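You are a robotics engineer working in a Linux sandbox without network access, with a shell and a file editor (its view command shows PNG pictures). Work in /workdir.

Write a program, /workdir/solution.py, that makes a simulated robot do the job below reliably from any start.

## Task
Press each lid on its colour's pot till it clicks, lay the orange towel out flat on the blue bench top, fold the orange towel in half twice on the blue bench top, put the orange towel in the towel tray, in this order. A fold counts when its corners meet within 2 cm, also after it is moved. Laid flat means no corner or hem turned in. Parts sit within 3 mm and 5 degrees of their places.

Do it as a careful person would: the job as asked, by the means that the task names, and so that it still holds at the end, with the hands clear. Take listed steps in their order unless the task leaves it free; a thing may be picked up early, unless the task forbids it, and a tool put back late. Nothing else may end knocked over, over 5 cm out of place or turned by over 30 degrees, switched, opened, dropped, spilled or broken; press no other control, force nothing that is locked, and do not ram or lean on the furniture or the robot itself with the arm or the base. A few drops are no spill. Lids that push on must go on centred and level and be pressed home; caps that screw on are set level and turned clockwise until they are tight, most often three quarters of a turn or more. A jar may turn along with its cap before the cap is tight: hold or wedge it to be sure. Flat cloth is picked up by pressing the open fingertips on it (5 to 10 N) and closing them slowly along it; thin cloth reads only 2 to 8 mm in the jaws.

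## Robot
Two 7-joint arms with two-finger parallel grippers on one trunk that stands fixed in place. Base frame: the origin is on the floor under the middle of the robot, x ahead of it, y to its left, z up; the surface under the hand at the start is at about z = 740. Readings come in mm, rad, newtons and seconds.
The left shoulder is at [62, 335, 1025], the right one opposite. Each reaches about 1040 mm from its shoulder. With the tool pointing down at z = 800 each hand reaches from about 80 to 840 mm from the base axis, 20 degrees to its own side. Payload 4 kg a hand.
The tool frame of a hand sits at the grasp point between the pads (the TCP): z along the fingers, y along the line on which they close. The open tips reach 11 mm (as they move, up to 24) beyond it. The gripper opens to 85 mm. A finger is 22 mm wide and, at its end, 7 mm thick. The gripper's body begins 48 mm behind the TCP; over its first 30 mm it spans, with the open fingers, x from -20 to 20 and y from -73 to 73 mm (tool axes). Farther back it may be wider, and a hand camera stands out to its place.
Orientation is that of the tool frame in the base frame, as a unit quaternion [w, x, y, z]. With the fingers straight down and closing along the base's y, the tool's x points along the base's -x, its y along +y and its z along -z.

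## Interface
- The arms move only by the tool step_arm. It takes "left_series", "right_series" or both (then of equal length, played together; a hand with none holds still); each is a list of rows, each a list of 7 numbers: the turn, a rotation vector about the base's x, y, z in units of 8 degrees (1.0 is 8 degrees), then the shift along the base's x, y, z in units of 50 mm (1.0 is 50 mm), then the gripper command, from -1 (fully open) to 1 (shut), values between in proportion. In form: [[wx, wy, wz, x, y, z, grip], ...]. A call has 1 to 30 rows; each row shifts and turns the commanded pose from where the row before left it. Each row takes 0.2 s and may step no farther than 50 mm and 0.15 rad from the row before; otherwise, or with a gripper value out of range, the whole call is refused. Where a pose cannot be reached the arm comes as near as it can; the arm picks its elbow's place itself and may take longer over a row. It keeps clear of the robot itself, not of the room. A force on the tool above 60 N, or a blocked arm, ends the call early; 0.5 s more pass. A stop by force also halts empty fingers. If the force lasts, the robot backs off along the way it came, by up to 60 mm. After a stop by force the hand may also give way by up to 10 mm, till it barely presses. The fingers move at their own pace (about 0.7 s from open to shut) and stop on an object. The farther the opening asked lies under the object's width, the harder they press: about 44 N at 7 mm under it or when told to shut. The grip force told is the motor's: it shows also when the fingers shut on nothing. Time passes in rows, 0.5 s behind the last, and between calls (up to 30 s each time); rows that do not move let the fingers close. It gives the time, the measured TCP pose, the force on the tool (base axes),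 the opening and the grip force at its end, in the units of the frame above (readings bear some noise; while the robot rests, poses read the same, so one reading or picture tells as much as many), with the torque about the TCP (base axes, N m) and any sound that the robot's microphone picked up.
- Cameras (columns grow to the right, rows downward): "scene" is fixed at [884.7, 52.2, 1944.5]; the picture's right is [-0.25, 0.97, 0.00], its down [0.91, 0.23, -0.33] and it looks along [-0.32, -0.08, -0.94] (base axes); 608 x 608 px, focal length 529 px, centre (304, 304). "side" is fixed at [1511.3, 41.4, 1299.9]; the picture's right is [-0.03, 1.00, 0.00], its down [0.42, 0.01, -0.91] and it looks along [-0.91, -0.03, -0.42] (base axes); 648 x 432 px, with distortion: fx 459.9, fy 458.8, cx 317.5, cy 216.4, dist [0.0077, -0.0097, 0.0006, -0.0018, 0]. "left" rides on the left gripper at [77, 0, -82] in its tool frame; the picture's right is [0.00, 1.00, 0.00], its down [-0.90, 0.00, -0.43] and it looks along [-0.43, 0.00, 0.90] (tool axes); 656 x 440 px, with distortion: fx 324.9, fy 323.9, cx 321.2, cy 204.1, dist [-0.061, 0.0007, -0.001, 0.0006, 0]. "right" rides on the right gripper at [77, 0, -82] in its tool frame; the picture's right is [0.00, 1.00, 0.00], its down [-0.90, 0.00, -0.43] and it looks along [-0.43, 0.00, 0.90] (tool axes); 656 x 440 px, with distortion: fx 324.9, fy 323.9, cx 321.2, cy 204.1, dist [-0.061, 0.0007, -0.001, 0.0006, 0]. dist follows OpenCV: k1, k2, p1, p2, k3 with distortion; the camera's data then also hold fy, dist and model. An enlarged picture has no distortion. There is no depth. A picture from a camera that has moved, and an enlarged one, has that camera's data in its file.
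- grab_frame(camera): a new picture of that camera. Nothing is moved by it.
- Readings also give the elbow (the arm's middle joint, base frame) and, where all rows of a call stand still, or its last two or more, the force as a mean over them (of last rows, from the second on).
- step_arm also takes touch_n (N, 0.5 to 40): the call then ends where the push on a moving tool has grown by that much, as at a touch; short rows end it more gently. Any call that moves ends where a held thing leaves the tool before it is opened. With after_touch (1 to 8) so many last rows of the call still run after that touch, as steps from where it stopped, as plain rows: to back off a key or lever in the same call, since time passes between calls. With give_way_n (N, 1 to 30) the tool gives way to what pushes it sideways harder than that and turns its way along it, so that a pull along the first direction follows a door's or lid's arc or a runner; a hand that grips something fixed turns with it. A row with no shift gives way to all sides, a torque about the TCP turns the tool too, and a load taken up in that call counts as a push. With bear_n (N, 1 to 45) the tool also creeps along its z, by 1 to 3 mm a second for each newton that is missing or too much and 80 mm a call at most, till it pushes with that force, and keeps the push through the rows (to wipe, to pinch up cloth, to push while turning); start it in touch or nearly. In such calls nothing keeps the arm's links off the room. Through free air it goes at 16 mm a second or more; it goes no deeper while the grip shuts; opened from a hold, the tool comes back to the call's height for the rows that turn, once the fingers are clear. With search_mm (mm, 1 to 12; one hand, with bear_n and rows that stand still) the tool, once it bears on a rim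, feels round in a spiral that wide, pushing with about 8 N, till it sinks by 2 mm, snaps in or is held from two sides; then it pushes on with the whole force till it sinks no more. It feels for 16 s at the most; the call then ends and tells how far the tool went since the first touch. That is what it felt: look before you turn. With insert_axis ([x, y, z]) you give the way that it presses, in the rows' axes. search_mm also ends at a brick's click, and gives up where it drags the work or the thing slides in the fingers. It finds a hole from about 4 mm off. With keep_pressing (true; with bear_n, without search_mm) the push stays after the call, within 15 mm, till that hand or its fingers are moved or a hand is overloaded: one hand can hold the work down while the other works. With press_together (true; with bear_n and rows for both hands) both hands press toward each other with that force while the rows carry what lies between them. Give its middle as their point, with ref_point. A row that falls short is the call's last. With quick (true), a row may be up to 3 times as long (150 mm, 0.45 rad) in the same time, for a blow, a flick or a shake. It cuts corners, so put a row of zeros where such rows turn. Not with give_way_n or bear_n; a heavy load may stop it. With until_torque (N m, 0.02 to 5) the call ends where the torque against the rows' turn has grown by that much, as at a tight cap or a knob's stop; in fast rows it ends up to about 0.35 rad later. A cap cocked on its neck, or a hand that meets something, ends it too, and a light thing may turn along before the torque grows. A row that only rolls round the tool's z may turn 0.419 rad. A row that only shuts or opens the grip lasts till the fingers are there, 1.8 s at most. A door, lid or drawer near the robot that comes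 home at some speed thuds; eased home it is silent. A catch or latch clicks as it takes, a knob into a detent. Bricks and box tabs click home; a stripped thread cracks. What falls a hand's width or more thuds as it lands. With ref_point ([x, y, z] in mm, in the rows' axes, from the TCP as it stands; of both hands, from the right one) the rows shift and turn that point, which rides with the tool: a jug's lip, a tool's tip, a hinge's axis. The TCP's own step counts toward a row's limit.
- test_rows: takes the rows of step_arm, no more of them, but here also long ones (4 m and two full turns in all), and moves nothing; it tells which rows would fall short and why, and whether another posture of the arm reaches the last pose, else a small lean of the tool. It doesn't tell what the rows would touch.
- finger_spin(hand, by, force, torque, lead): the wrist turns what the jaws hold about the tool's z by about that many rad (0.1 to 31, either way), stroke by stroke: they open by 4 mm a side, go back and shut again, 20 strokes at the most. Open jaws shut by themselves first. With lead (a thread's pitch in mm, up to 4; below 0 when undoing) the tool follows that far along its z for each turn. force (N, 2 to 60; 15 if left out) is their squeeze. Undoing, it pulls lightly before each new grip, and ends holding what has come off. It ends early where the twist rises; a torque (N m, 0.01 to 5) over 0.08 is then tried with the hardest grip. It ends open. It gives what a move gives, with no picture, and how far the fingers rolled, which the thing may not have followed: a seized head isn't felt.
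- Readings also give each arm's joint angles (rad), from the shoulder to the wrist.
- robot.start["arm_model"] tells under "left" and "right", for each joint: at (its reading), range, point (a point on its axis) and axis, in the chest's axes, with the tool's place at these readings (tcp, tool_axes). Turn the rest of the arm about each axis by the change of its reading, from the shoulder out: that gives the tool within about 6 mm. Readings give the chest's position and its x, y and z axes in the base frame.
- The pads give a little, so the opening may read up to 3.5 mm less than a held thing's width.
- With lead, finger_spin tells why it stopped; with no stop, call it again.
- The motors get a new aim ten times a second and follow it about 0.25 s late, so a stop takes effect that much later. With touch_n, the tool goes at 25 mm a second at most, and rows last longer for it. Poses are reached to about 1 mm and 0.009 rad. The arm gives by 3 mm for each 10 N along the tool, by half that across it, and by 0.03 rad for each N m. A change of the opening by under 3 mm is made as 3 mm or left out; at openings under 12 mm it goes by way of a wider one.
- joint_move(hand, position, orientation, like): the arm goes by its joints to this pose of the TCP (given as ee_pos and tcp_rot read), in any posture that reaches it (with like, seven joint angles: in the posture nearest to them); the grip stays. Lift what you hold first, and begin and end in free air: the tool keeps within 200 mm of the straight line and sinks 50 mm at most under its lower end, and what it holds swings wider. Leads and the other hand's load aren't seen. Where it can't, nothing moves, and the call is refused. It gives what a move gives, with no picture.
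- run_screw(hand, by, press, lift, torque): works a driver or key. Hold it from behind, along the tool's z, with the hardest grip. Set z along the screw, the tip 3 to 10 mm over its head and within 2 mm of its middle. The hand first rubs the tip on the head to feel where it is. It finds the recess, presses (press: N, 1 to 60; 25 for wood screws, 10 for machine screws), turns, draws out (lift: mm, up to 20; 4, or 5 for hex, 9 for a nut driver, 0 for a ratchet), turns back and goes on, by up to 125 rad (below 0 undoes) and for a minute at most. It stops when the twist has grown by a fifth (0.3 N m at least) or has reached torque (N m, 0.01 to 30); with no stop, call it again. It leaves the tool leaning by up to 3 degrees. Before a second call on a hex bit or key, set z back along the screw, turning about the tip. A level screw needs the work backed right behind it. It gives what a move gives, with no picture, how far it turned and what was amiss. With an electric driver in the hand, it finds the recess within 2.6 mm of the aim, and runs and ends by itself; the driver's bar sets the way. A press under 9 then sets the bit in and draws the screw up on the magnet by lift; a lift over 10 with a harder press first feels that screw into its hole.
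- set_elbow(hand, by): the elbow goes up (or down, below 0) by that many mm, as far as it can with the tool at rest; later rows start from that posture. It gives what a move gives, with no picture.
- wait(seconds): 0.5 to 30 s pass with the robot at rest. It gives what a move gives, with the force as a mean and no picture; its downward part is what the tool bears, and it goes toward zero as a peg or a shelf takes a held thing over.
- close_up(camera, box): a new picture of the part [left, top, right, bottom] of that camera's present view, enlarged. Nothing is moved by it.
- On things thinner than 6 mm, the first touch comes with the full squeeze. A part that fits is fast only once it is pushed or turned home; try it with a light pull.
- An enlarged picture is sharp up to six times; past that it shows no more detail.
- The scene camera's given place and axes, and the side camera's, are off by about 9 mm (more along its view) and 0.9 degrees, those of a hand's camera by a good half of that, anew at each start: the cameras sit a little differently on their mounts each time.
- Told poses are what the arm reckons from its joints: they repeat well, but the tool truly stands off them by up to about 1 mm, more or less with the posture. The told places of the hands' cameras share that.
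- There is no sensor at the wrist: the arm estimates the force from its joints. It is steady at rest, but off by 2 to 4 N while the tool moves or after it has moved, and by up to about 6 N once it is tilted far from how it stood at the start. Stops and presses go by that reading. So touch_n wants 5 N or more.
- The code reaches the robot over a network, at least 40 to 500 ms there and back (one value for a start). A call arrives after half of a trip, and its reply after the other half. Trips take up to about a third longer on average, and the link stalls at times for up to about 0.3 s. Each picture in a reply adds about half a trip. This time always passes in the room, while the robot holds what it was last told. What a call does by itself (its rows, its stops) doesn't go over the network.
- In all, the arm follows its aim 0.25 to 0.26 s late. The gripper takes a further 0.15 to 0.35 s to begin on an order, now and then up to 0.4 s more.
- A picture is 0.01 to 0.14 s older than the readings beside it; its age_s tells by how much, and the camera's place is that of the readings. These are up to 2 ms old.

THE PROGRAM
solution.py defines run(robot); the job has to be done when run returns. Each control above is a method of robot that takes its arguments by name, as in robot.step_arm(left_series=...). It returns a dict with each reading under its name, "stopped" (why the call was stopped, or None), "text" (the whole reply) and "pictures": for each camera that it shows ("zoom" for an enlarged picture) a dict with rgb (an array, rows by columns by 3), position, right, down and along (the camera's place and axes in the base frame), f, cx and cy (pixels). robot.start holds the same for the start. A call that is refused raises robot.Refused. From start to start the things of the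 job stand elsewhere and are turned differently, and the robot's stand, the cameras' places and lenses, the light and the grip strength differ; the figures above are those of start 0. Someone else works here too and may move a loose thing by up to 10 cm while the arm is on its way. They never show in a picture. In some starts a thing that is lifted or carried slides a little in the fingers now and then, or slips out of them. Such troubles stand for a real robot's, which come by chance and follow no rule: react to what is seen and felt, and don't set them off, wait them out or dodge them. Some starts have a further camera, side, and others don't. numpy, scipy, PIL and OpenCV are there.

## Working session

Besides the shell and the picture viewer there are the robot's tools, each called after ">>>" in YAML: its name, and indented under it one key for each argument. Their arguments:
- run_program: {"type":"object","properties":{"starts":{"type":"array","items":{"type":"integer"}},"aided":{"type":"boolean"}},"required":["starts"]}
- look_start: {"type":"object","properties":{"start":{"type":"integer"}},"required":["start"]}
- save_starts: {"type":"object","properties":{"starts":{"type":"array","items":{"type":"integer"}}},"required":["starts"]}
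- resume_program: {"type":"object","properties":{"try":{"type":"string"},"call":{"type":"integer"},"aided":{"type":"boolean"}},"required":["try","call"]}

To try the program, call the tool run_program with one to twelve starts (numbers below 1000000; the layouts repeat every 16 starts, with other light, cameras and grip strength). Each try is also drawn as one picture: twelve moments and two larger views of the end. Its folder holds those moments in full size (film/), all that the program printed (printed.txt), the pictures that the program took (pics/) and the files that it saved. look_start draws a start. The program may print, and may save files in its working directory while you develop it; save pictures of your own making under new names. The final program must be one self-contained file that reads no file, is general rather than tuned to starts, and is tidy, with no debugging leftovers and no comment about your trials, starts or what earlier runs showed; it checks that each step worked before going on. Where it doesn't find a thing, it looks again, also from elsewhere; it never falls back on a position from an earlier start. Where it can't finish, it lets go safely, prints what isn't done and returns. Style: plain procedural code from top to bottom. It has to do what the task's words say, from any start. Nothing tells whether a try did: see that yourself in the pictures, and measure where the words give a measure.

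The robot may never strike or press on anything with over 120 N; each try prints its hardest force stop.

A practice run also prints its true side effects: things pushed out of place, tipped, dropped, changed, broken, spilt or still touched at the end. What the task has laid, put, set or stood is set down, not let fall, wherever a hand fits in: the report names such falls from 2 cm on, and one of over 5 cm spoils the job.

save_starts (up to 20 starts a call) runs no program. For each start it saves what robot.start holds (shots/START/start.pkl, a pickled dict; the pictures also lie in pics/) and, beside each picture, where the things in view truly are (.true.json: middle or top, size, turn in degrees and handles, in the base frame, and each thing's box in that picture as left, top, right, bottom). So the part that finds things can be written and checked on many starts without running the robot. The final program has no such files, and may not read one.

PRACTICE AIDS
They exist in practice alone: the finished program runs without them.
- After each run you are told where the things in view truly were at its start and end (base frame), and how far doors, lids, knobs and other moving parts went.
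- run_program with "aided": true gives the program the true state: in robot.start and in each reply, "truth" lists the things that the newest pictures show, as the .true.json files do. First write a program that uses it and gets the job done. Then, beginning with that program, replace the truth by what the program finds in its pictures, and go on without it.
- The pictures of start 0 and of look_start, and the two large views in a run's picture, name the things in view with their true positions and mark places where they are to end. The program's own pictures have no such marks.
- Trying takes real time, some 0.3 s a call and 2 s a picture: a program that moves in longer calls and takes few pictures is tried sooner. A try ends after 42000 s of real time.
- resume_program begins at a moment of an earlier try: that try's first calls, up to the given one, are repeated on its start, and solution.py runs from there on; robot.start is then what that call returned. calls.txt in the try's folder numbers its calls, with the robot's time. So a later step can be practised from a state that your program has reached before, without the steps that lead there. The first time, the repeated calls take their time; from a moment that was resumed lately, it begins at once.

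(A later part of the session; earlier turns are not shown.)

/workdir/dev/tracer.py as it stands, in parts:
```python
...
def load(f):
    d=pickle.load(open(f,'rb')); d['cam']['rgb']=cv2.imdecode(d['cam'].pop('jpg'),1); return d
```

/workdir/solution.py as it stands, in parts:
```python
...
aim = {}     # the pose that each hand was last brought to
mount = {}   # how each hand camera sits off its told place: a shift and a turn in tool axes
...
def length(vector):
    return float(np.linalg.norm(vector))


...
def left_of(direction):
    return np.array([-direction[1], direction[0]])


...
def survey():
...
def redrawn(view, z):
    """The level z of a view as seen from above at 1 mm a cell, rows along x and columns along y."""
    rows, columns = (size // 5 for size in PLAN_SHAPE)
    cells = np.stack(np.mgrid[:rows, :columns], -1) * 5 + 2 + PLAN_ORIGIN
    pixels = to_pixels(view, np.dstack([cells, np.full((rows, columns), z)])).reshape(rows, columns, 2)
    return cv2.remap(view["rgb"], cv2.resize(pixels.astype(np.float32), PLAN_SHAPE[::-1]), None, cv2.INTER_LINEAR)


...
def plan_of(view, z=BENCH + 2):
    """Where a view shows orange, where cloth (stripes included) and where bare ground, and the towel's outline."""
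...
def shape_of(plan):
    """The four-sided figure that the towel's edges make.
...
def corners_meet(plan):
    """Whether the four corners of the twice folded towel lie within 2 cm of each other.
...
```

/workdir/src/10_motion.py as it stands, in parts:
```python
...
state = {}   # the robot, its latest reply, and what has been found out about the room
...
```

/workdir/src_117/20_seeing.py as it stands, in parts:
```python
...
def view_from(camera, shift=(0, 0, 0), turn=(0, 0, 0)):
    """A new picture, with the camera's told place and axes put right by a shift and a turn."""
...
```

>>> run_program:
  starts: [200,201,202,203,204,205,206,207,208,209,210,211]

```text
start 200: the program ran to its end; ended at 3920 s after 1659 calls; force stops 0; side effects: none; picture: runs/117_start200/film.png
truly, at the start (base frame, mm): red pot lid middle [741.0, -435.0, 746.0], turned 127.0 degrees; yellow pot lid middle [644.0, -541.0, 746.0], turned 89.0 degrees; green pot lid middle [291.0, -541.0, 746.0], turned 87.0 degrees; purple pot lid middle [446.0, -523.0, 746.0], turned 172.0 degrees; orange towel middle [520.0, -44.0, 757.0], its own corners [[506.0, -64.0, 741.0], [517.0, -148.0, 755.0], [611.0, -63.0, 741.0], [531.0, 110.0, 741.0]], 26% lying open; blue bench top top [580.0, -100.0, 740.0], turned -90.0 degrees; tray top [529.0, 254.0, 744.0], turned -66.0 degrees; towel tray middle [529.0, 254.0, 757.0], turned -66.0 degrees
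truly, at the end (base frame, mm): red pot lid middle [306.0, -400.0, 783.0], turned 120.0 degrees; yellow pot lid middle [382.0, -400.0, 783.0], turned 97.0 degrees; green pot lid middle [458.0, -400.0, 783.0], turned 122.0 degrees; purple pot lid middle [534.0, -400.0, 783.0], turned -162.0 degrees; orange towel middle [545.0, -102.0, 752.0], its own corners [[543.0, -1.0, 750.0], [512.0, 61.0, 753.0], [554.0, -280.0, 741.0], [459.0, -182.0, 741.0]], 42% lying open; blue bench top top [580.0, -100.0, 740.0], turned -90.0 degrees; tray top [529.0, 254.0, 744.0], turned -66.0 degrees; towel tray middle [529.0, 254.0, 757.0], turned -66.0 degrees
  122 s  The red lid has clicked onto its pot.
  152 s  The yellow lid has clicked onto its pot.
  218 s  The green lid has clicked onto its pot.
  264 s  The purple lid has clicked onto its pot.
  487 s  The towel lies flat.
  597 s  That did not come out neatly; the towel is spread again.
  784 s  The towel lies flat.
  900 s  That did not come out neatly; the towel is spread again.
 1479 s  The towel lies flat.
 1592 s  That did not come out neatly; the towel is spread again.
 1913 s  The towel lies flat.
 1996 s  That did not come out neatly; the towel is spread again.
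 2549 s  The towel lies flat.
 2623 s  That did not come out neatly; the towel is spread again.
 3118 s  The towel lies flat.
 3212 s  That did not come out neatly; the towel is spread again.
 3654 s  The towel lies flat.
 3739 s  That did not come out neatly; the towel is spread again.
 3915 s  Stopped, as the towel could not be laid out flat in time. Not done: spreading and folding the towel and putting it in the tray

start 201: the program ran to its end; ended at 4046 s after 1816 calls; force stops 0; side effects: none; picture: runs/117_start201/film.png
truly, at the start (base frame, mm): red pot lid middle [569.0, -550.0, 746.0], turned 15.0 degrees; yellow pot lid middle [754.0, -382.0, 746.0], turned 174.0 degrees; green pot lid middle [707.0, -514.0, 746.0], turned -136.0 degrees; purple pot lid middle [472.0, -515.0, 746.0], turned 153.0 degrees; orange towel middle [623.0, -16.0, 758.0], its own corners [[634.0, -37.0, 741.0], [691.0, -107.0, 758.0], [699.0, -28.0, 741.0], [551.0, 97.0, 741.0]], 29% lying open; blue bench top top [680.0, -100.0, 740.0], turned -90.0 degrees; tray top [592.0, 329.0, 744.0], turned -95.0 degrees; towel tray middle [592.0, 329.0, 757.0], turned -95.0 degrees
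truly, at the end (base frame, mm): red pot lid middle [406.0, -400.0, 783.0], turned 28.0 degrees; yellow pot lid middle [482.0, -400.0, 783.0], turned 169.0 degrees; green pot lid middle [558.0, -400.0, 783.0], turned -127.0 degrees; purple pot lid middle [634.0, -400.0, 783.0], turned 171.0 degrees; orange towel middle [467.0, -24.0, 744.0], its own corners [[369.0, -164.0, 742.0], [369.0, 117.0, 749.0], [365.0, 123.0, 753.0], [373.0, -152.0, 752.0]], 49% lying open; blue bench top top [680.0, -100.0, 740.0], turned -90.0 degrees; tray top [592.0, 329.0, 744.0], turned -95.0 degrees; towel tray middle [592.0, 329.0, 757.0], turned -95.0 degrees
  105 s  The red lid has clicked onto its pot.
  152 s  The yellow lid has clicked onto its pot.
  179 s  The green lid has clicked onto its pot.
  208 s  The purple lid has clicked onto its pot.
  387 s  The towel lies flat.
  485 s  That did not come out neatly; the towel is spread again.
  676 s  The towel lies flat.
  811 s  That did not come out neatly; the towel is spread again.
 1075 s  The towel lies flat.
 1260 s  The towel is folded twice, and its corners meet.
 1306 s  That did not come out neatly; the towel is spread again.
 1718 s  The towel lies flat.
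 1818 s  That did not come out neatly; the towel is spread again.
 2600 s  The towel lies flat.
 2654 s  That did not come out neatly; the towel is spread again.
 3058 s  The towel lies flat.
 3160 s  That did not come out neatly; the towel is spread again.
 3928 s  The towel lies flat.
 4034 s  That did not come out neatly; the towel is spread again.
 4046 s  Stopped, as the towel did not come out neatly folded. Not done: spreading and folding the towel and putting it in the tray

start 202: the program ran to its end; ended at 3953 s after 1558 calls; force stops 0; side effects: none; picture: runs/117_start202/film.png
truly, at the start (base frame, mm): red pot lid middle [668.0, -519.0, 746.0], turned -130.0 degrees; yellow pot lid middle [880.0, -292.0, 746.0], turned 36.0 degrees; green pot lid middle [554.0, -595.0, 746.0], turned -128.0 degrees; purple pot lid middle [539.0, -485.0, 746.0], turned 51.0 degrees; orange towel middle [585.0, -89.0, 757.0], its own corners [[602.0, -108.0, 741.0], [659.0, -170.0, 758.0], [666.0, -44.0, 741.0], [489.0, 5.0, 741.0]], 28% lying open; blue bench top top [730.0, -50.0, 740.0], turned -90.0 degrees; tray top [673.0, 253.0, 744.0], turned -90.0 degrees; towel tray middle [673.0, 253.0, 757.0], turned -90.0 degrees
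truly, at the end (base frame, mm): red pot lid middle [456.0, -350.0, 783.0], turned -115.0 degrees; yellow pot lid middle [532.0, -350.0, 783.0], turned 30.0 degrees; green pot lid middle [608.0, -350.0, 783.0], turned -101.0 degrees; purple pot lid middle [684.0, -350.0, 783.0], turned 61.0 degrees; orange towel middle [549.0, 21.0, 756.0], its own corners [[544.0, -155.0, 742.0], [538.0, -20.0, 741.0], [562.0, 126.0, 749.0], [630.0, 71.0, 753.0]], 26% lying open; blue bench top top [730.0, -50.0, 740.0], turned -90.0 degrees; tray top [673.0, 253.0, 744.0], turned -90.0 degrees
  130 s  The red lid has clicked onto its pot.
  231 s  The yellow lid has clicked onto its pot.
  266 s  The green lid has clicked onto its pot.
  326 s  The purple lid has clicked onto its pot.
  531 s  The towel lies flat.
  618 s  That did not come out neatly; the towel is spread again.
 2027 s  The towel lies flat.
 2106 s  That did not come out neatly; the towel is spread again.
 3948 s  Stopped, as the towel could not be laid out flat in time. Not done: spreading and folding the towel and putting it in the tray

start 203: the program ran to its end; ended at 3941 s after 1631 calls; force stops 0; side effects: none; picture: runs/117_start203/film.png
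truly, at the start (base frame, mm): red pot lid middle [490.0, -620.0, 746.0], turned 123.0 degrees; yellow pot lid middle [467.0, -480.0, 746.0], turned -156.0 degrees; green pot lid middle [603.0, -478.0, 746.0], turned 152.0 degrees; purple pot lid middle [742.0, -420.0, 746.0], turned 123.0 degrees; orange towel middle [526.0, 40.0, 758.0], its own corners [[538.0, 14.0, 741.0], [595.0, -42.0, 751.0], [594.0, 102.0, 741.0], [411.0, 119.0, 741.0]], 24% lying open; blue bench top top [630.0, -50.0, 740.0], turned -90.0 degrees; tray top [454.0, 350.0, 744.0], turned -85.0 degrees; towel tray middle [454.0, 350.0, 757.0], turned -85.0 degrees
truly, at the end (base frame, mm): red pot lid middle [356.0, -350.0, 783.0], turned 153.0 degrees; yellow pot lid middle [432.0, -350.0, 783.0], turned -137.0 degrees; green pot lid middle [508.0, -350.0, 783.0], turned 165.0 degrees; purple pot lid middle [584.0, -350.0, 783.0], turned 129.0 degrees; orange towel middle [502.0, -47.0, 742.0], its own corners [[285.0, -189.0, 747.0], [299.0, 81.0, 761.0], [718.0, 101.0, 741.0], [713.0, -179.0, 755.0]], 99% lying open; blue bench top top [630.0, -50.0, 740.0], turned -90.0 degrees; tray top [454.0, 350.0, 744.0], turned -85.0 degrees; towel tray middle [454.0, 350.0, 757.0], turned -85.0 degrees
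  121 s  The red lid has clicked onto its pot.
  153 s  The yellow lid has clicked onto its pot.
  183 s  The green lid has clicked onto its pot.
  215 s  The purple lid has clicked onto its pot.
  518 s  The towel lies flat.
  634 s  That did not come out neatly; the towel is spread again.
 1008 s  The towel lies flat.
 1133 s  The towel is folded twice, and its corners meet.
 1177 s  That did not come out neatly; the towel is spread again.
 1555 s  The towel lies flat.
 1659 s  That did not come out neatly; the towel is spread again.
 2233 s  The towel lies flat.
 2464 s  That did not come out neatly; the towel is spread again.
 2892 s  The towel lies flat.
 3004 s  That did not come out neatly; the towel is spread again.
 3376 s  The towel lies flat.
 3459 s  That did not come out neatly; the towel is spread again.
 3935 s  Stopped, as the towel could not be laid out flat in time. Not done: spreading and folding the towel and putting it in the tray

start 204: the program ran to its end; ended at 506 s after 300 calls; force stops 0; side effects: none; picture: runs/117_start204/film.png
truly, at the start (base frame, mm): red pot lid middle [489.0, -456.0, 746.0], turned -20.0 degrees; yellow pot lid middle [777.0, -409.0, 746.0], turned 74.0 degrees; green pot lid middle [696.0, -499.0, 746.0], turned 34.0 degrees; purple pot lid middle [593.0, -612.0, 746.0], turned -123.0 degrees; orange towel middle [624.0, -56.0, 758.0], its own corners [[622.0, -83.0, 741.0], [691.0, -140.0, 758.0], [723.0, -34.0, 741.0], [560.0, 68.0, 741.0]], 24% lying open; blue bench top top [730.0, -50.0, 740.0], turned -90.0 degrees; tray top [666.0, 261.0, 744.0], turned -96.0 degrees; towel tray middle [666.0, 261.0, 757.0], turned -96.0 degrees
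truly, at the end (base frame, mm): red pot lid middle [456.0, -350.0, 783.0], turned -6.0 degrees; yellow pot lid middle [532.0, -350.0, 783.0], turned 78.0 degrees; green pot lid middle [608.0, -350.0, 783.0], turned 47.0 degrees; purple pot lid middle [684.0, -350.0, 783.0], turned -97.0 degrees; orange towel middle [667.0, 297.0, 749.0], its own corners [[548.0, 264.0, 746.0], [550.0, 258.0, 747.0], [549.0, 265.0, 745.0], [544.0, 271.0, 753.0]], 25% lying open; blue bench top top [730.0, -50.0, 740.0], turned -90.0 degrees; tray top [666.0, 261.0, 744.0], turned -96.0 degrees
  102 s  The red lid has clicked onto its pot.
  129 s  The yellow lid has clicked onto its pot.
  155 s  The green lid has clicked onto its pot.
  182 s  The purple lid has clicked onto its pot.
  353 s  The towel lies flat.
  459 s  The towel is folded twice, and its corners meet.
  501 s  The lids are on, and the towel lies folded in the tray.

start 205: the program ran to its end; ended at 4159 s after 1545 calls; force stops 0; side effects: none; picture: runs/117_start205/film.png
truly, at the start (base frame, mm): red pot lid middle [518.0, -576.0, 746.0], turned -148.0 degrees; yellow pot lid middle [845.0, -486.0, 746.0], turned 39.0 degrees; green pot lid middle [459.0, -674.0, 746.0], turned 31.0 degrees; purple pot lid middle [602.0, -605.0, 746.0], turned -131.0 degrees; orange towel middle [627.0, -103.0, 758.0], its own corners [[620.0, -126.0, 741.0], [646.0, -210.0, 767.0], [718.0, -147.0, 741.0], [619.0, 33.0, 741.0]], 27% lying open; blue bench top top [730.0, -150.0, 740.0], turned -90.0 degrees; tray top [572.0, 151.0, 744.0], turned -86.0 degrees; towel tray middle [572.0, 151.0, 757.0], turned -86.0 degrees
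truly, at the end (base frame, mm): red pot lid middle [456.0, -450.0, 783.0], turned -111.0 degrees; yellow pot lid middle [532.0, -450.0, 783.0], turned 37.0 degrees; green pot lid middle [608.0, -450.0, 783.0], turned 60.0 degrees; purple pot lid middle [684.0, -450.0, 783.0], turned -115.0 degrees; orange towel middle [617.0, -261.0, 748.0], its own corners [[468.0, -410.0, 741.0], [473.0, -116.0, 741.0], [785.0, -313.0, 744.0], [602.0, -295.0, 752.0]], 58% lying open; blue bench top top [730.0, -150.0, 740.0], turned -90.0 degrees; tray top [572.0, 151.0, 744.0], turned -86.0 degrees
  165 s  The red lid has clicked onto its pot.
  202 s  The yellow lid has clicked onto its pot.
  267 s  The green lid has clicked onto its pot.
  307 s  The purple lid has clicked onto its pot.
  674 s  The towel lies flat.
  809 s  That did not come out neatly; the towel is spread again.
 1902 s  The towel lies flat.
 2000 s  That did not come out neatly; the towel is spread again.
 4153 s  Stopped, as the towel could not be laid out flat in time. Not done: spreading and folding the towel and putting it in the tray

start 206: the program ran to its end; ended at 1526 s after 624 calls; force stops 0; side effects: none; picture: runs/117_start206/film.png
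truly, at the start (base frame, mm): red pot lid middle [565.0, -521.0, 746.0], turned -173.0 degrees; yellow pot lid middle [398.0, -493.0, 746.0], turned -15.0 degrees; green pot lid middle [355.0, -614.0, 746.0], turned 155.0 degrees; purple pot lid middle [645.0, -571.0, 746.0], turned 146.0 degrees; orange towel middle [525.0, -91.0, 759.0], its own corners [[505.0, -131.0, 741.0], [623.0, -162.0, 741.0], [588.0, -89.0, 741.0], [483.0, 75.0, 741.0]], 29% lying open; blue bench top top [630.0, -100.0, 740.0], turned -90.0 degrees; tray top [574.0, 279.0, 744.0], turned -103.0 degrees; towel tray middle [574.0, 279.0, 757.0], turned -103.0 degrees
truly, at the end (base frame, mm): red pot lid middle [356.0, -400.0, 783.0], turned -166.0 degrees; yellow pot lid middle [432.0, -400.0, 783.0], turned -1.0 degrees; green pot lid middle [508.0, -400.0, 783.0], turned -169.0 degrees; purple pot lid middle [584.0, -400.0, 783.0], turned 162.0 degrees; orange towel middle [589.0, 298.0, 750.0], its own corners [[470.0, 254.0, 745.0], [476.0, 259.0, 748.0], [474.0, 260.0, 759.0], [466.0, 268.0, 745.0]], 25% lying open; blue bench top top [630.0, -100.0, 740.0], turned -90.0 degrees; tray top [574.0, 279.0, 744.0], turned -103.0 degrees; towel tray middle [574.0, 279.0, 757.0], turned -103.0 degrees
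  136 s  The red lid has clicked onto its pot.
  173 s  The yellow lid has clicked onto its pot.
  210 s  The green lid has clicked onto its pot.
  249 s  The purple lid has clicked onto its pot.
  478 s  The towel lies flat.
  576 s  That did not come out neatly; the towel is spread again.
  838 s  The towel lies flat.
  972 s  That did not come out neatly; the towel is spread again.
 1346 s  The towel lies flat.
 1475 s  The towel is folded twice, and its corners meet.
 1521 s  The lids are on, and the towel lies folded in the tray.

start 207: the program ran to its end; ended at 3926 s after 1606 calls; force stops 0; side effects: none; picture: runs/117_start207/film.png
truly, at the start (base frame, mm): red pot lid middle [550.0, -444.0, 746.0], turned 176.0 degrees; yellow pot lid middle [780.0, -360.0, 746.0], turned -9.0 degrees; green pot lid middle [621.0, -565.0, 746.0], turned 50.0 degrees; purple pot lid middle [449.0, -507.0, 746.0], turned -26.0 degrees; orange towel middle [552.0, -63.0, 760.0], its own corners [[544.0, -91.0, 741.0], [605.0, -151.0, 746.0], [630.0, -51.0, 741.0], [457.0, 72.0, 741.0]], 28% lying open; blue bench top top [680.0, -50.0, 740.0], turned -90.0 degrees; tray top [598.0, 358.0, 744.0], turned -63.0 degrees; towel tray middle [598.0, 358.0, 757.0], turned -63.0 degrees
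truly, at the end (base frame, mm): red pot lid middle [406.0, -350.0, 783.0], turned -175.0 degrees; yellow pot lid middle [482.0, -350.0, 783.0], turned -9.0 degrees; green pot lid middle [558.0, -350.0, 783.0], turned 77.0 degrees; purple pot lid middle [634.0, -350.0, 783.0], turned -2.0 degrees; orange towel middle [532.0, -87.0, 744.0], its own corners [[306.0, 32.0, 739.0], [373.0, -228.0, 741.0], [745.0, -222.0, 743.0], [725.0, 51.0, 741.0]], 92% lying open; blue bench top top [680.0, -50.0, 740.0], turned -90.0 degrees; tray top [598.0, 358.0, 744.0], turned -63.0 degrees; towel tray middle [598.0, 358.0, 757.0], turned -63.0 degrees
  130 s  The red lid has clicked onto its pot.
  169 s  The yellow lid has clicked onto its pot.
  205 s  The green lid has clicked onto its pot.
  241 s  The purple lid has clicked onto its pot.
  437 s  The towel lies flat.
  550 s  That did not come out neatly; the towel is spread again.
  749 s  The towel lies flat.
  898 s  That did not come out neatly; the towel is spread again.
 1098 s  The towel lies flat.
 1178 s  That did not come out neatly; the towel is spread again.
 1685 s  The towel lies flat.
 1768 s  That did not come out neatly; the towel is spread again.
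 2573 s  The towel lies flat.
 2656 s  That did not come out neatly; the towel is spread again.
 3921 s  Stopped, as the towel could not be laid out flat in time. Not done: spreading and folding the towel and putting it in the tray

start 208: the program ran to its end; ended at 4046 s after 1600 calls; force stops 0; side effects: none; picture: runs/117_start208/film.png
truly, at the start (base frame, mm): red pot lid middle [600.0, -494.0, 746.0], turned -144.0 degrees; yellow pot lid middle [489.0, -548.0, 746.0], turned -126.0 degrees; green pot lid middle [332.0, -488.0, 746.0], turned 11.0 degrees; purple pot lid middle [433.0, -651.0, 746.0], turned 5.0 degrees; orange towel middle [563.0, -28.0, 757.0], its own corners [[536.0, -58.0, 741.0], [634.0, -135.0, 743.0], [642.0, -44.0, 741.0], [527.0, 131.0, 741.0]], 31% lying open; blue bench top top [680.0, -100.0, 740.0], turned -90.0 degrees; tray top [636.0, 304.0, 744.0], turned -97.0 degrees
truly, at the end (base frame, mm): red pot lid middle [406.0, -400.0, 783.0], turned -139.0 degrees; yellow pot lid middle [482.0, -400.0, 783.0], turned -110.0 degrees; green pot lid middle [558.0, -400.0, 783.0], turned 34.0 degrees; purple pot lid middle [634.0, -400.0, 783.0], turned 41.0 degrees; orange towel middle [496.0, -77.0, 747.0], its own corners [[435.0, 42.0, 753.0], [429.0, -230.0, 757.0], [677.0, -159.0, 748.0], [574.0, 38.0, 748.0]], 47% lying open; blue bench top top [680.0, -100.0, 740.0], turned -90.0 degrees; tray top [636.0, 304.0, 744.0], turned -97.0 degrees; towel tray middle [636.0, 304.0, 757.0], turned -97.0 degrees
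  125 s  The red lid has clicked onto its pot.
  184 s  The yellow lid has clicked onto its pot.
  226 s  The green lid has clicked onto its pot.
  312 s  The purple lid has clicked onto its pot.
  514 s  The towel lies flat.
  642 s  That did not come out neatly; the towel is spread again.
 1894 s  The towel lies flat.
 2013 s  That did not come out neatly; the towel is spread again.
 2474 s  The towel lies flat.
 2559 s  That did not come out neatly; the towel is spread again.
 2979 s  The towel lies flat.
 3062 s  That did not come out neatly; the towel is spread again.
 3498 s  The towel lies flat.
 3582 s  That did not come out neatly; the towel is spread again.
 4040 s  Stopped, as the towel could not be laid out flat in time. Not done: spreading and folding the towel and putting it in the tray

start 209: the program ran to its end; ended at 3928 s after 1701 calls; force stops 0; side effects: none; picture: runs/117_start209/film.png
truly, at the start (base frame, mm): red pot lid middle [498.0, -451.0, 746.0], turned -143.0 degrees; yellow pot lid middle [761.0, -437.0, 746.0], turned 164.0 degrees; green pot lid middle [372.0, -310.0, 746.0], turned 126.0 degrees; purple pot lid middle [460.0, -354.0, 746.0], turned -104.0 degrees; orange towel middle [543.0, 25.0, 758.0], its own corners [[528.0, -24.0, 741.0], [603.0, -65.0, 762.0], [643.0, 60.0, 741.0], [446.0, 154.0, 741.0]], 26% lying open; blue bench top top [680.0, 50.0, 740.0], turned -90.0 degrees; tray top [537.0, 434.0, 744.0], turned -109.0 degrees; towel tray middle [537.0, 434.0, 757.0], turned -109.0 degrees
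truly, at the end (base frame, mm): red pot lid middle [406.0, -250.0, 783.0], turned -114.0 degrees; yellow pot lid middle [482.0, -250.0, 783.0], turned -176.0 degrees; green pot lid middle [558.0, -250.0, 783.0], turned 130.0 degrees; purple pot lid middle [634.0, -250.0, 783.0], turned -94.0 degrees; orange towel middle [677.0, -7.0, 748.0], its own corners [[696.0, 213.0, 742.0], [573.0, 76.0, 752.0], [712.0, -169.0, 754.0], [598.0, -80.0, 762.0]], 38% lying open; blue bench top top [680.0, 50.0, 740.0], turned -90.0 degrees; tray top [537.0, 434.0, 744.0], turned -109.0 degrees; towel tray middle [537.0, 434.0, 757.0], turned -109.0 degrees
  110 s  The red lid has clicked onto its pot.
  143 s  The yellow lid has clicked onto its pot.
  181 s  The green lid has clicked onto its pot.
  216 s  The purple lid has clicked onto its pot.
  406 s  The towel lies flat.
  528 s  The towel is folded twice, and its corners meet.
  574 s  That did not come out neatly; the towel is spread again.
  782 s  The towel lies flat.
  896 s  That did not come out neatly; the towel is spread again.
 1092 s  The towel lies flat.
 1169 s  That did not come out neatly; the towel is spread again.
 2256 s  The towel lies flat.
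 2326 s  That did not come out neatly; the towel is spread again.
 3922 s  Stopped, as the towel could not be laid out flat in time. Not done: spreading and folding the towel and putting it in the tray

start 210: the program ran to its end; ended at 4046 s after 1776 calls; force stops 0; side effects: none; picture: runs/117_start210/film.png
truly, at the start (base frame, mm): red pot lid middle [431.0, -436.0, 746.0], turned 5.0 degrees; yellow pot lid middle [819.0, -180.0, 746.0], turned 13.0 degrees; green pot lid middle [610.0, -366.0, 746.0], turned -86.0 degrees; purple pot lid middle [599.0, -488.0, 746.0], turned 81.0 degrees; orange towel middle [607.0, 52.0, 758.0], its own corners [[592.0, 24.0, 741.0], [704.0, -25.0, 754.0], [681.0, 61.0, 744.0], [508.0, 205.0, 741.0]], 30% lying open; blue bench top top [680.0, 50.0, 740.0], turned -90.0 degrees; tray top [601.0, 435.0, 744.0], turned -78.0 degrees
truly, at the end (base frame, mm): red pot lid middle [406.0, -250.0, 783.0], turned 39.0 degrees; yellow pot lid middle [482.0, -250.0, 783.0], turned 13.0 degrees; green pot lid middle [558.0, -250.0, 783.0], turned -72.0 degrees; purple pot lid middle [634.0, -250.0, 783.0], turned 105.0 degrees; orange towel middle [464.0, 31.0, 744.0], its own corners [[356.0, 177.0, 743.0], [365.0, -111.0, 748.0], [365.0, -111.0, 746.0], [363.0, 174.0, 741.0]], 49% lying open; blue bench top top [680.0, 50.0, 740.0], turned -90.0 degrees; tray top [601.0, 435.0, 744.0], turned -78.0 degrees; towel tray middle [601.0, 435.0, 757.0], turned -78.0 degrees
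  108 s  The red lid has clicked onto its pot.
  138 s  The yellow lid has clicked onto its pot.
  166 s  The green lid has clicked onto its pot.
  205 s  The purple lid has clicked onto its pot.
  370 s  The towel lies flat.
  491 s  The towel is folded twice, and its corners meet.
  551 s  That did not come out neatly; the towel is spread again.
  980 s  The towel lies flat.
 1056 s  That did not come out neatly; the towel is spread again.
 1357 s  The towel lies flat.
 1432 s  That did not come out neatly; the towel is spread again.
 1794 s  The towel lies flat.
 1869 s  That did not come out neatly; the towel is spread again.
 2454 s  The towel lies flat.
 2528 s  That did not come out neatly; the towel is spread again.
 3920 s  The towel lies flat.
 4035 s  That did not come out neatly; the towel is spread again.
 4046 s  Stopped, as the towel did not come out neatly folded. Not done: spreading and folding the towel and putting it in the tray

start 211: the program ran to its end; ended at 4016 s after 1749 calls; force stops 0; side effects: none; picture: runs/117_start211/film.png
truly, at the start (base frame, mm): red pot lid middle [631.0, -178.0, 746.0], turned 45.0 degrees; yellow pot lid middle [507.0, -486.0, 746.0], turned -10.0 degrees; green pot lid middle [360.0, -393.0, 746.0], turned 75.0 degrees; purple pot lid middle [351.0, -485.0, 746.0], turned -122.0 degrees; orange towel middle [548.0, 20.0, 758.0], its own corners [[542.0, 2.0, 741.0], [555.0, -84.0, 748.0], [647.0, -23.0, 767.0], [589.0, 148.0, 741.0]], 25% lying open; blue bench top top [580.0, 50.0, 740.0], turned -90.0 degrees; tray top [439.0, 381.0, 744.0], turned -79.0 degrees; towel tray middle [439.0, 381.0, 757.0], turned -79.0 degrees
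truly, at the end (base frame, mm): red pot lid middle [306.0, -250.0, 783.0], turned 49.0 degrees; yellow pot lid middle [382.0, -250.0, 783.0], turned 24.0 degrees; green pot lid middle [458.0, -250.0, 783.0], turned 98.0 degrees; purple pot lid middle [534.0, -250.0, 783.0], turned -84.0 degrees; orange towel middle [469.0, 9.0, 744.0], its own corners [[359.0, -126.0, 741.0], [368.0, 152.0, 758.0], [382.0, 161.0, 749.0], [369.0, -107.0, 741.0]], 49% lying open; blue bench top top [580.0, 50.0, 740.0], turned -90.0 degrees; tray top [439.0, 381.0, 744.0], turned -79.0 degrees; towel tray middle [439.0, 381.0, 757.0], turned -79.0 degrees
  135 s  The red lid has clicked onto its pot.
  166 s  The yellow lid has clicked onto its pot.
  198 s  The green lid has clicked onto its pot.
  229 s  The purple lid has clicked onto its pot.
  684 s  The towel lies flat.
  804 s  The towel is folded twice, and its corners meet.
  845 s  That did not come out neatly; the towel is spread again.
 1030 s  The towel lies flat.
 1176 s  That did not come out neatly; the towel is spread again.
 1598 s  The towel lies flat.
 1710 s  That did not come out neatly; the towel is spread again.
 1992 s  The towel lies flat.
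 2078 s  That did not come out neatly; the towel is spread again.
 2454 s  The towel lies flat.
 2562 s  That did not come out neatly; the towel is spread again.
 2879 s  The towel lies flat.
 2989 s  That did not come out neatly; the towel is spread again.
 3332 s  The towel lies flat.
 3426 s  That did not come out neatly; the towel is spread again.
 3853 s  The towel lies flat.
 4003 s  That did not come out neatly; the towel is spread again.
 4016 s  Stopped, as the towel did not come out neatly folded. Not done: spreading and folding the towel and putting it in the tray
```

```bash
cd /workdir; ls runs/117_start209 runs/117_start209/film; ls runs/117_start209/pics | head -20; ls runs/117_start209/pics | wc -l; cat runs/117_start209/pics/$(ls runs/117_start209/pics | grep json | tail -1); nproc
```

```text
runs/117_start209:
calls.txt
film
film.png
pics
printed.txt
solution.py

runs/117_start209/film:
00_0s.png
01_99s.png
02_206s.png
03_511s.png
04_773s.png
05_1159s.png
06_1598s.png
07_2077s.png
08_2309s.png
09_2841s.png
10_3318s.png
11_3928s.png
000_left.json
000_left.png
000_right.json
000_right.png
000_scene.json
000_scene.png
000_side.json
000_side.png
007_right.json
007_right.png
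011_right.json
011_right.png
015_right.json
015_right.png
018_right.json
018_right.png
022_right.json
022_right.png
026_right.json
026_right.png
486
{"position": [553.1, 76.5, 1260.2], "right": [-1.0, 0.0014, 0.0046], "down": [0.0016, 0.999, 0.0445], "along": [-0.0045, 0.0445, -0.999], "f": 324.9, "cx": 321.2, "cy": 204.1, "fy": 323.9, "dist": [-0.061, 0.0007, -0.001, 0.0006, 0], "model": "radial", "age_s": 0.031}2
```

```bash
cd /workdir && cat > dev/unaided.py <<'E'
import glob,json,re,sys,numpy as np,cv2
sys.path.insert(0,'/workdir')
def events(run):
    return [(float(l.split()[0]),l[9:].strip()) for l in open(run+'/printed.txt') if l.strip() and l.split()[0].isdigit()]
def calls(run):
    return {int(l.split()[0]):(float(l.split()[1]),l.split()[3]) for l in open(run+'/calls.txt')}
def pics(run):
    C=calls(run); out=[]
    for f in sorted(glob.glob(run+'/pics/*.png'),key=lambda f:int(f.split('/')[-1].split('_')[0])):
        n=int(f.split('/')[-1].split('_')[0])
        if n: out.append((n,C.get(n,C.get(n-1))[0],f))
    return out
def view(S,f,mount=None):
    j=json.load(open(f[:-4]+'.json')); j['rgb']=cv2.imread(f)[...,::-1].copy()
    class R:
        def grab_frame(s,camera): return {'pictures':{camera:j}}
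    S.state['robot']=R()
    cam=np.column_stack([j['right'],j['down'],j['along']])
    tool=cam@np.array([[0,1,0],[-0.9,0,-0.43],[-0.43,0,0.9]])
    u,_,vt=np.linalg.svd(tool); tool=u@vt
    m=np.zeros(6) if mount is None else mount
    return dict(S.view_from('x',tool@m[:3],tool@m[3:]),tool=tool)
E
python3 - <<'E'
import sys; sys.path.insert(0,'/workdir/dev')
from unaided import *
run='/workdir/runs/117_start209'
C=calls(run); P=pics(run)
print([(n,C[n][1]) for n,t,f in P[:8]])
for n,t,f in P:
    if 380<t<600:
        j=json.load(open(f[:-4]+'.json')); print(n,t,f.split('/')[-1],j['position'])
E
```

```text
Traceback (most recent call last):
  File "<stdin>", line 4, in <module>
  File "/workdir/dev/unaided.py", line 11, in pics
    if n: out.append((n,C.get(n,C.get(n-1))[0],f))
                        ~~~~~~~~~~~~~~~~~~~^^^
TypeError: 'NoneType' object is not subscriptable
```

```bash
cd /workdir && wc -l runs/117_start209/calls.txt; head -24 runs/117_start209/calls.txt; tail -3 runs/117_start209/calls.txt; ls runs/117_start209/pics/*.png | sed 's/.*\///' | sort -n | tr '\n' ' ' | cut -c1-900; echo; ls runs/117_start209/pics/*.png | sed 's/.*\///' | sort -n | tail -3; grep -c grab runs/117_start209/calls.txt; grep grab runs/117_start209/calls.txt | cut -d' ' -f1 | head -60 | tr '\n' ' '
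```

```text
1699 runs/117_start209/calls.txt
1 7.6 s joint_move
2 15.2 s joint_move
3 17.2 s step_arm
4 18.1 s step_arm
5 18.2 s grab_frame
6 20.3 s step_arm
7 21.2 s step_arm
8 21.4 s grab_frame
9 24.9 s step_arm
10 25.8 s step_arm
11 25.9 s grab_frame
12 27.7 s step_arm
13 28.6 s step_arm
14 28.7 s grab_frame
15 32.1 s step_arm
16 33.0 s step_arm
17 33.1 s grab_frame
18 37.0 s step_arm
19 37.9 s step_arm
20 38.0 s grab_frame
21 39.4 s step_arm
22 40.3 s step_arm
23 40.4 s grab_frame
24 45.1 s step_arm
1697 3922.2 s step_arm
1698 3922.4 s grab_frame
1699 3927.8 s step_arm
000_left.png 000_right.png 000_scene.png 000_side.png 007_right.png 011_right.png 015_right.png 018_right.png 022_right.png 026_right.png 029_right.png 033_right.png 036_right.png 043_left.png 047_left.png 051_left.png 054_left.png 058_left.png 063_right.png 067_right.png 073_right.png 090_right.png 093_right.png 099_right.png 119_right.png 122_right.png 128_right.png 148_right.png 152_right.png 158_right.png 179_left.png 182_left.png 186_left.png 190_right.png 202_left.png 206_left.png 224_left.png 227_left.png 240_scene.png 247_left.png 258_left.png 263_right.png 267_left.png 269_right.png 287_left.png 291_right.png 293_left.png 301_right.png 303_left.png 307_right.png 310_right.png 320_left.png 324_right.png 329_left.png 332_left.png 340_left.png 347_left.png 353_left.png 356_left.png 361_right.png 371_left.png 374_left.png 392_left.png 400_left.png 413_scene.png 420_left.png 431_left

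1753_left.png
1771_left.png
1779_left.png
239
5 8 11 14 17 20 23 26 29 34 37 40 43 46 50 53 58 72 75 80 97 100 105 123 126 131 150 153 156 160 170 173 189 192 203 210 220 224 228 230 246 250 252 259 261 265 268 277 281 285 288 296 302 308 311 315 325 328 344 352 
```

```bash
cd /workdir && python3 - <<'E'
s=open('dev/unaided.py').read()
a=s.index('def pics'); b=s.index('def view')
s=s[:a]+'''def pics(run):
    C=calls(run); G=[(n,t) for n,(t,k) in C.items() if k=='grab_frame']
    F=[f for f in sorted(glob.glob(run+'/pics/*.png'),key=lambda f:int(f.split('/')[-1].split('_')[0])) if not f.split('/')[-1].startswith('000')]
    assert len(G)==len(F),(len(G),len(F))
    return [(n,t,f) for (n,t),f in zip(G,F)]
'''+s[b:]
open('dev/unaided.py','w').write(s)
E
python3 - <<'E'
import sys; sys.path.insert(0,'/workdir/dev')
from unaided import *
for st in range(200,212):
    run=f'/workdir/runs/117_start{st}'
    P=pics(run); E=events(run)
    for i,(t,w) in enumerate(E):
        if w.startswith('The towel lies flat') and i+1<len(E):
            end=next((tt for tt,ww in E[i+1:] if ww.startswith(('That','The lids are'))),None)
            seq=''
            for n,tt,f in P:
                if t<tt<=end+0.6:
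                    j=json.load(open(f[:-4]+'.json')); z=j['position'][2]-740
                    c=f.split('_')[-1][0]
                    seq+=f' {c}{z:.0f}' if z<350 else f' [{c.upper()}{z:.0f}@{n}]'
            print(st,int(t),seq)
E
```

```text
200 487  r150 l154 r153 [L430@280] r144 l159 r138 l147 r294 r204 [L400@311]
200 784  l154 r152 [L429@409] r144 l162 r137 l149 r295 r205 [L402@441]
200 1479  r150 l154 r153 [L430@678] r146 l162 r138 l150 r294 r205 [L400@709] r149
200 1913  r150 l155 r154 [L430@858] r144 l161 r138 l150
200 2549  r149 l154 r153 [L430@1114] r144 l159 r138 l147
200 3118  r150 l154 r153 [L430@1350] r146 l159 r136 l147
200 3654  r150 l153 r154 [L430@1563] r144 l161 r137 l150
201 387  r149 l153 r153 [L430@243] r144 l148 r138 l138 r294 r204 [L400@274]
201 676  l153 r154 [L430@372] r144 l148 r138 l138 l147 r138 l137 r294 r204 [L399@423]
201 1075  l153 r154 [L430@557] r145 l150 r138 l140 r144 r138 l141 r145 r138 l141 r294 r204 [L400@629] r150 [L517@637] l147 l137 [L400@655]
201 1718  l153 r153 [L430@841] r144 l148 r138 l137 r295 r204 [L400@872]
201 2600  r150 l153 r154 [L430@1217]
201 3058  l154 r154 [L430@1406] r144 l151 r137 l141 r294 r205 [L400@1437]
201 3928  r150 l154 r153 [L430@1774] r144 l148 r137 l137 r144 r138 l137
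202 531  r150 l154 r155 [L429@297] r145 l161 r137 l147
202 2027  r151 l153 r152 [L430@863] r145 l162 r136 l149
203 518  r150 l152 r153 [L429@282] r144 l148 r137 l137 r294 r204
203 1008  r150 l153 r154 [L429@474] r144 l148 r137 l137 r293 r204 [L400@505] r149 [L519@513] l147 l138 [L400@529]
203 1555  r150 l153 r154 [L429@698] r144 l149 r138 l138
203 2233  r149 l154 r154 [L430@957] r144 l148 r137 l137 r145 r137 l138 r144 r137 l138 [L429@1022] r144 l147 r138 l134 r296 r206 [L400@1054]
203 2892  r150 l154 r153 [L429@1240] r144 l148 r137 l138 r295 r203 [L399@1272]
203 3376  r150 l154 r153 [L429@1432] r146 l151 r137 l140
204 353  r149 l154 r153 [L430@242] r143 l161 r136 l149 r295 r203 [L400@273] r170 [L517@281] l145 l138 [L401@299]
205 674  r149 l154 r153 [R430@331] r145 l176 r138 l161 r298 r206 [R401@363]
205 1902  l153 r153 [R430@776] r144 l178 r137 l161
206 478  r151 l149 r154 [L426@245] r145 l150 r138 l137
206 838  r150 l150 r154 [L424@379] r145 l149 r137 l138 r294 r204 [L395@411] r150
206 1346  r148 l150 r154 [L425@567] r144 l146 r137 l135 r294 r204 [L395@599] r150 [L515@607] l141 l134 [L395@623]
207 437  r149 l153 r153 [L430@247] r144 l148 r138 l137 r295 r203 [L400@279]
207 749  r150 l153 r154 [L430@380] r144 l148 r138 l138 r145 r138 l137 r294 r204 [L400@430]
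207 1098  l153 r154 [L430@529] r144 l148 r138 l137
207 1685  l154 r154 [L430@752] r144 l148 r137 l138
207 2573  l154 r153 [L430@1107] r145 l151 r138 l140
208 514  r150 l153 r153 [L430@281] r144 l148 r137 l136 r294 r203 [L399@313] r150
208 1894  r149 l153 r153 [L429@800] r144 l148 r138 l136 r297 r204 [L400@832]
208 2474  r150 l153 r153 [L429@1023] r145 l151 r138 l140
208 2979  r150 l152 r154 [L430@1222] r144 l148 r137 l136
208 3498  r150 l153 r153 [L429@1418] r144 l148 r138 l136
209 406  l153 r155 [L430@246] r145 l148 r138 l138 r294 r204 [L400@277] r159 [L514@285] l146 l137 [L400@302]
209 782  r150 l155 r154 [L430@407] r144 l148 r137 l137 r292 r202 [L401@438] r166
209 1092  r150 l154 r152 [L429@541] r144 l148 r138 l138
209 2256  r150 l154 r152 [L430@1011] r145 l148 r138 l138
210 370  l153 r155 [L430@242] r144 l148 r138 l137 r294 r205 [L400@276] r167 [L513@284] l146 l139 l146 l138 [L401@314]
210 980  l154 r154 [L430@513] r144 l148 r137 l137
210 1357  r149 l153 r153 [L430@678] r144 l148 r138 l137
210 1794  l153 r154 [L430@861] r144 l148 r137 l138
210 2454  r150 l155 r154 [L430@1134] r144 l148 r138 l137
210 3920  l153 r154 [L430@1734] r145 l148 r138 l138 r144 r138 l138
211 684  l153 r153 [L430@365] r145 l148 r137 l138 r294 r205 [L400@397] r158 [L520@405] l147 l138 [L400@421]
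211 1030  r150 l154 r153 [L430@521] r144 l148 r138 l138 r144 r139 l138 r295 r204 [L400@571]
211 1598  r150 l154 r154 [L431@757] r144 l148 r138 l138 r294 r204 [L400@789]
211 1992  r150 l154 r154 [L430@924] r144 l148 r137 l138
211 2454  r149 l154 r153 [L430@1112] r143 l148 r136 l137 r294 r204 [L400@1143]
211 2879  l152 r154 [L430@1292] r145 l149 r138 l138 r144 r137 l138
211 3332  r149 l153 r153 [L430@1486] r144 l147 r138 l137
211 3853  r151 l152 r154 [L430@1688] r145 l148 r138 l138 r145 r137 l138 r145 r138 l138
```

```bash
cd /workdir && cp solution.py dev/sol117.py && cat >> dev/unaided.py <<'E'
def mounts(S,run):
    import os,pickle
    cache='/workdir/v/mount_'+run.split('/')[-1]+'.pkl'
    if os.path.exists(cache): return pickle.load(open(cache,'rb'))
    P=iter(pics(run)); keep={k:getattr(S,k) for k in('look','park','move')}
    S.mount.update(left=np.zeros(6),right=np.zeros(6)); S.aim.update(right=np.zeros(7))
    def look(hand,*a,**k):
        n,t,f=next(P); assert hand in f,(hand,f); return view(S,f,S.mount[hand])
    S.look=look; S.park=lambda h:None; S.move=lambda *a,**k:None
    S.survey()
    for k,v in keep.items(): setattr(S,k,v)
    out=dict(S.mount); pickle.dump(out,open(cache,'wb')); return out
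def crop(S,v,z,centre,half,scale=1):
    im=(S.redrawn(v,z)*255).astype(np.uint8); r,c=np.round(np.array(centre)-S.PLAN_ORIGIN).astype(int)
    im=np.pad(im,((400,400),(400,400),(0,0)))[r+400-half[0]:r+400+half[0],c+400-half[1]:c+400+half[1]][::-1,::-1,::-1]
    return cv2.resize(im,None,fx=scale,fy=scale,interpolation=cv2.INTER_CUBIC)
def attempts(run):
    P=pics(run); E=events(run); out=[]
    for i,(t,w) in enumerate(E):
        if w.startswith('The towel lies flat') and i+1<len(E):
            end=next((tt for tt,ww in E[i+1:] if ww.startswith(('That','The lids are'))),None)
            A=dict(t=t,all=[]); before=[p for p in P if p[1]<=t+0.6]
            A['flat']=[p for p in before if json.load(open(p[2][:-4]+'.json'))['position'][2]>1200][-1]
            for p in P:
                if t+0.6<p[1]<=end+0.6:
                    z=json.load(open(p[2][:-4]+'.json'))['position'][2]-740; A['all'].append((z,p))
                    if 415<z<440: A['fold1']=p
                    elif 385<z<410: A['tray' if 'fold2' in A else 'fold2']=p
                    elif 'fold2' in A and 'slant' not in A and 140<z<175 and 'right' in p[2]: A['slant']=p
            out.append(A)
    return out
def sheet(ims,cols,name):
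    h=max(i.shape[0] for i in ims); w=max(i.shape[1] for i in ims)
    ims=[np.pad(i,((0,h-i.shape[0]),(0,w-i.shape[1]),(0,0))) for i in ims]
    ims+= [np.zeros_like(ims[0])]*(-len(ims)%cols)
    cv2.imwrite(name,np.vstack([np.hstack(ims[i:i+cols]) for i in range(0,len(ims),cols)]))
def label(im,text):
    im=np.ascontiguousarray(im)
    for k,l in enumerate(text.split('\n')):
        cv2.putText(im,l,(3,14+15*k),0,0.45,(0,0,0),3); cv2.putText(im,l,(3,14+15*k),0,0.45,(255,255,255),1)
    return im
E
cat > dev/u_fold2.py <<'E'
import sys; sys.path.insert(0,'/workdir/dev')
from unaided import *
import sol117 as S
def meet(plan):
    shape=S.shape_of(plan); points=plan["outline"]@np.column_stack([shape["along"],S.left_of(shape["along"])])
    end=points[points[:,0]<points[:,0].min()+50]; stack=end[end[:,1]<end[:,1].min()+60]
    steps=S.length(stack[np.argmin(stack@[5,1])]-stack[np.argmin(stack@[1,5])])
    return shape,steps,np.ptp(end[:,1])
ims=[]
for run in sorted(glob.glob('/workdir/runs/'+sys.argv[1])):
    M=mounts(S,run)
    for k,A in enumerate(attempts(run)):
        for key,z in(('fold2',742),('tray',752)):
            if key not in A: continue
            n,t,f=A[key]; v=view(S,f,M['left' if 'left' in f else 'right']); plan=S.plan_of(v,z); shape,steps,w=meet(plan)
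            ok=S.corners_meet(plan)
            print(run[-3:],k,key,n,'OK' if ok else '--','steps %.0f w %.0f'%(steps,w),*[np.round(shape[q]) for q in('sizes','ends','gaps','stray')])
            ims.append(label(crop(S,v,z,shape['centre'],(135,110),1.15),f"{run[-3:]}/{k} {key} {'OK' if ok else ''}\nst {steps:.0f} w {w:.0f}"))
sheet(ims[:18],6,'/workdir/v/a.png'); sheet(ims[18:],6,'/workdir/v/b.png')
E
time python3 dev/u_fold2.py '117*'
```

```text
200 0 fold2 311 -- steps 31 w 154 [209. 144.] [ 5. 14.] [1. 0. 9. 2.] 2.0
200 1 fold2 441 -- steps 22 w 149 [210. 146.] [14.  4.] [2. 2. 3. 0.] 2.0
200 2 fold2 709 OK steps 4 w 152 [215. 152.] [6. 6.] [10.  0.  1.  0.] 2.0
201 0 fold2 274 -- steps 33 w 151 [209. 141.] [10. 20.] [12.  1. 14.  0.] 2.0
201 1 fold2 423 -- steps 34 w 154 [210. 147.] [8. 7.] [3. 1. 9. 3.] 2.0
201 2 fold2 629 OK steps 18 w 149 [219. 146.] [5. 3.] [2. 1. 6. 3.] 1.0
201 2 tray 655 -- steps 25 w 150 [208. 144.] [25. 18.] [12.  1. 10. 14.] 5.0
201 3 fold2 872 -- steps 10 w 153 [209. 148.] [6. 6.] [3. 2. 5. 1.] 1.0
201 5 fold2 1437 -- steps 16 w 153 [216. 147.] [10.  5.] [2. 1. 4. 3.] 2.0
203 1 fold2 505 OK steps 8 w 140 [212. 142.] [ 6. 10.] [ 1.  1.  2. 11.] 4.0
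203 1 tray 529 OK steps 22 w 138 [204. 143.] [14.  8.] [8. 6. 8. 3.] 3.0
203 3 fold2 1054 -- steps 8 w 155 [205. 148.] [5. 9.] [3. 3. 3. 1.] 2.0
203 4 fold2 1272 -- steps 40 w 150 [201. 143.] [29. 17.] [ 0.  1. 18.  1.] 4.0
204 0 fold2 273 OK steps 16 w 144 [210. 140.] [2. 3.] [1. 2. 1. 6.] 4.0
204 0 tray 299 OK steps 18 w 139 [204. 141.] [ 3. 10.] [6. 6. 6. 1.] 3.0
205 0 fold2 363 -- steps 14 w 155 [211. 151.] [9. 5.] [6. 6. 3. 1.] 2.0
206 1 fold2 411 OK steps 7 w 149 [215. 144.] [10.  0.] [3. 0. 2. 4.] 2.0
206 2 fold2 599 OK steps 9 w 149 [209. 144.] [17.  2.] [ 1.  2.  1. 13.] 3.0
206 2 tray 623 OK steps 19 w 148 [205. 142.] [6. 1.] [ 1.  1.  7. 22.] 2.0
207 0 fold2 279 -- steps 41 w 154 [211. 149.] [10. 11.] [8. 2. 5. 1.] 3.0
207 1 fold2 430 -- steps 26 w 149 [212. 147.] [7. 4.] [2. 0. 5. 1.] 2.0
208 0 fold2 313 OK steps 7 w 145 [208. 141.] [12. 12.] [2. 0. 2. 3.] 2.0
208 1 fold2 832 -- steps 22 w 152 [206. 144.] [4. 8.] [4. 2. 6. 0.] 2.0
209 0 fold2 277 OK steps 7 w 148 [213. 142.] [7. 3.] [0. 1. 1. 5.] 3.0
209 0 tray 302 -- steps 24 w 150 [205. 145.] [14.  5.] [1. 2. 9. 2.] 1.0
209 1 fold2 438 OK steps 8 w 145 [215. 145.] [6. 7.] [3. 1. 1. 2.] 1.0
210 0 fold2 276 OK steps 4 w 148 [216. 145.] [11.  2.] [3. 0. 2. 1.] 1.0
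210 0 tray 314 -- steps 14 w 152 [213. 143.] [16. 11.] [ 2.  1. 10.  2.] 2.0
211 0 fold2 397 OK steps 6 w 151 [215. 151.] [3. 4.] [9. 3. 1. 1.] 2.0
211 0 tray 421 -- steps 37 w 154 [218. 151.] [4. 7.] [ 5.  7. 12.  4.] 2.0
211 1 fold2 571 -- steps 58 w 165 [214. 150.] [ 2. 20.] [ 2.  2. 14.  5.] 2.0
211 2 fold2 789 -- steps 29 w 143 [213. 139.] [ 1. 16.] [2. 0. 7. 9.] 4.0
211 4 fold2 1143 -- steps 24 w 142 [213. 144.] [25. 17.] [ 1.  0.  9. 20.] 3.0
real	0m10.168s
user	0m8.864s
sys	0m0.703s
```

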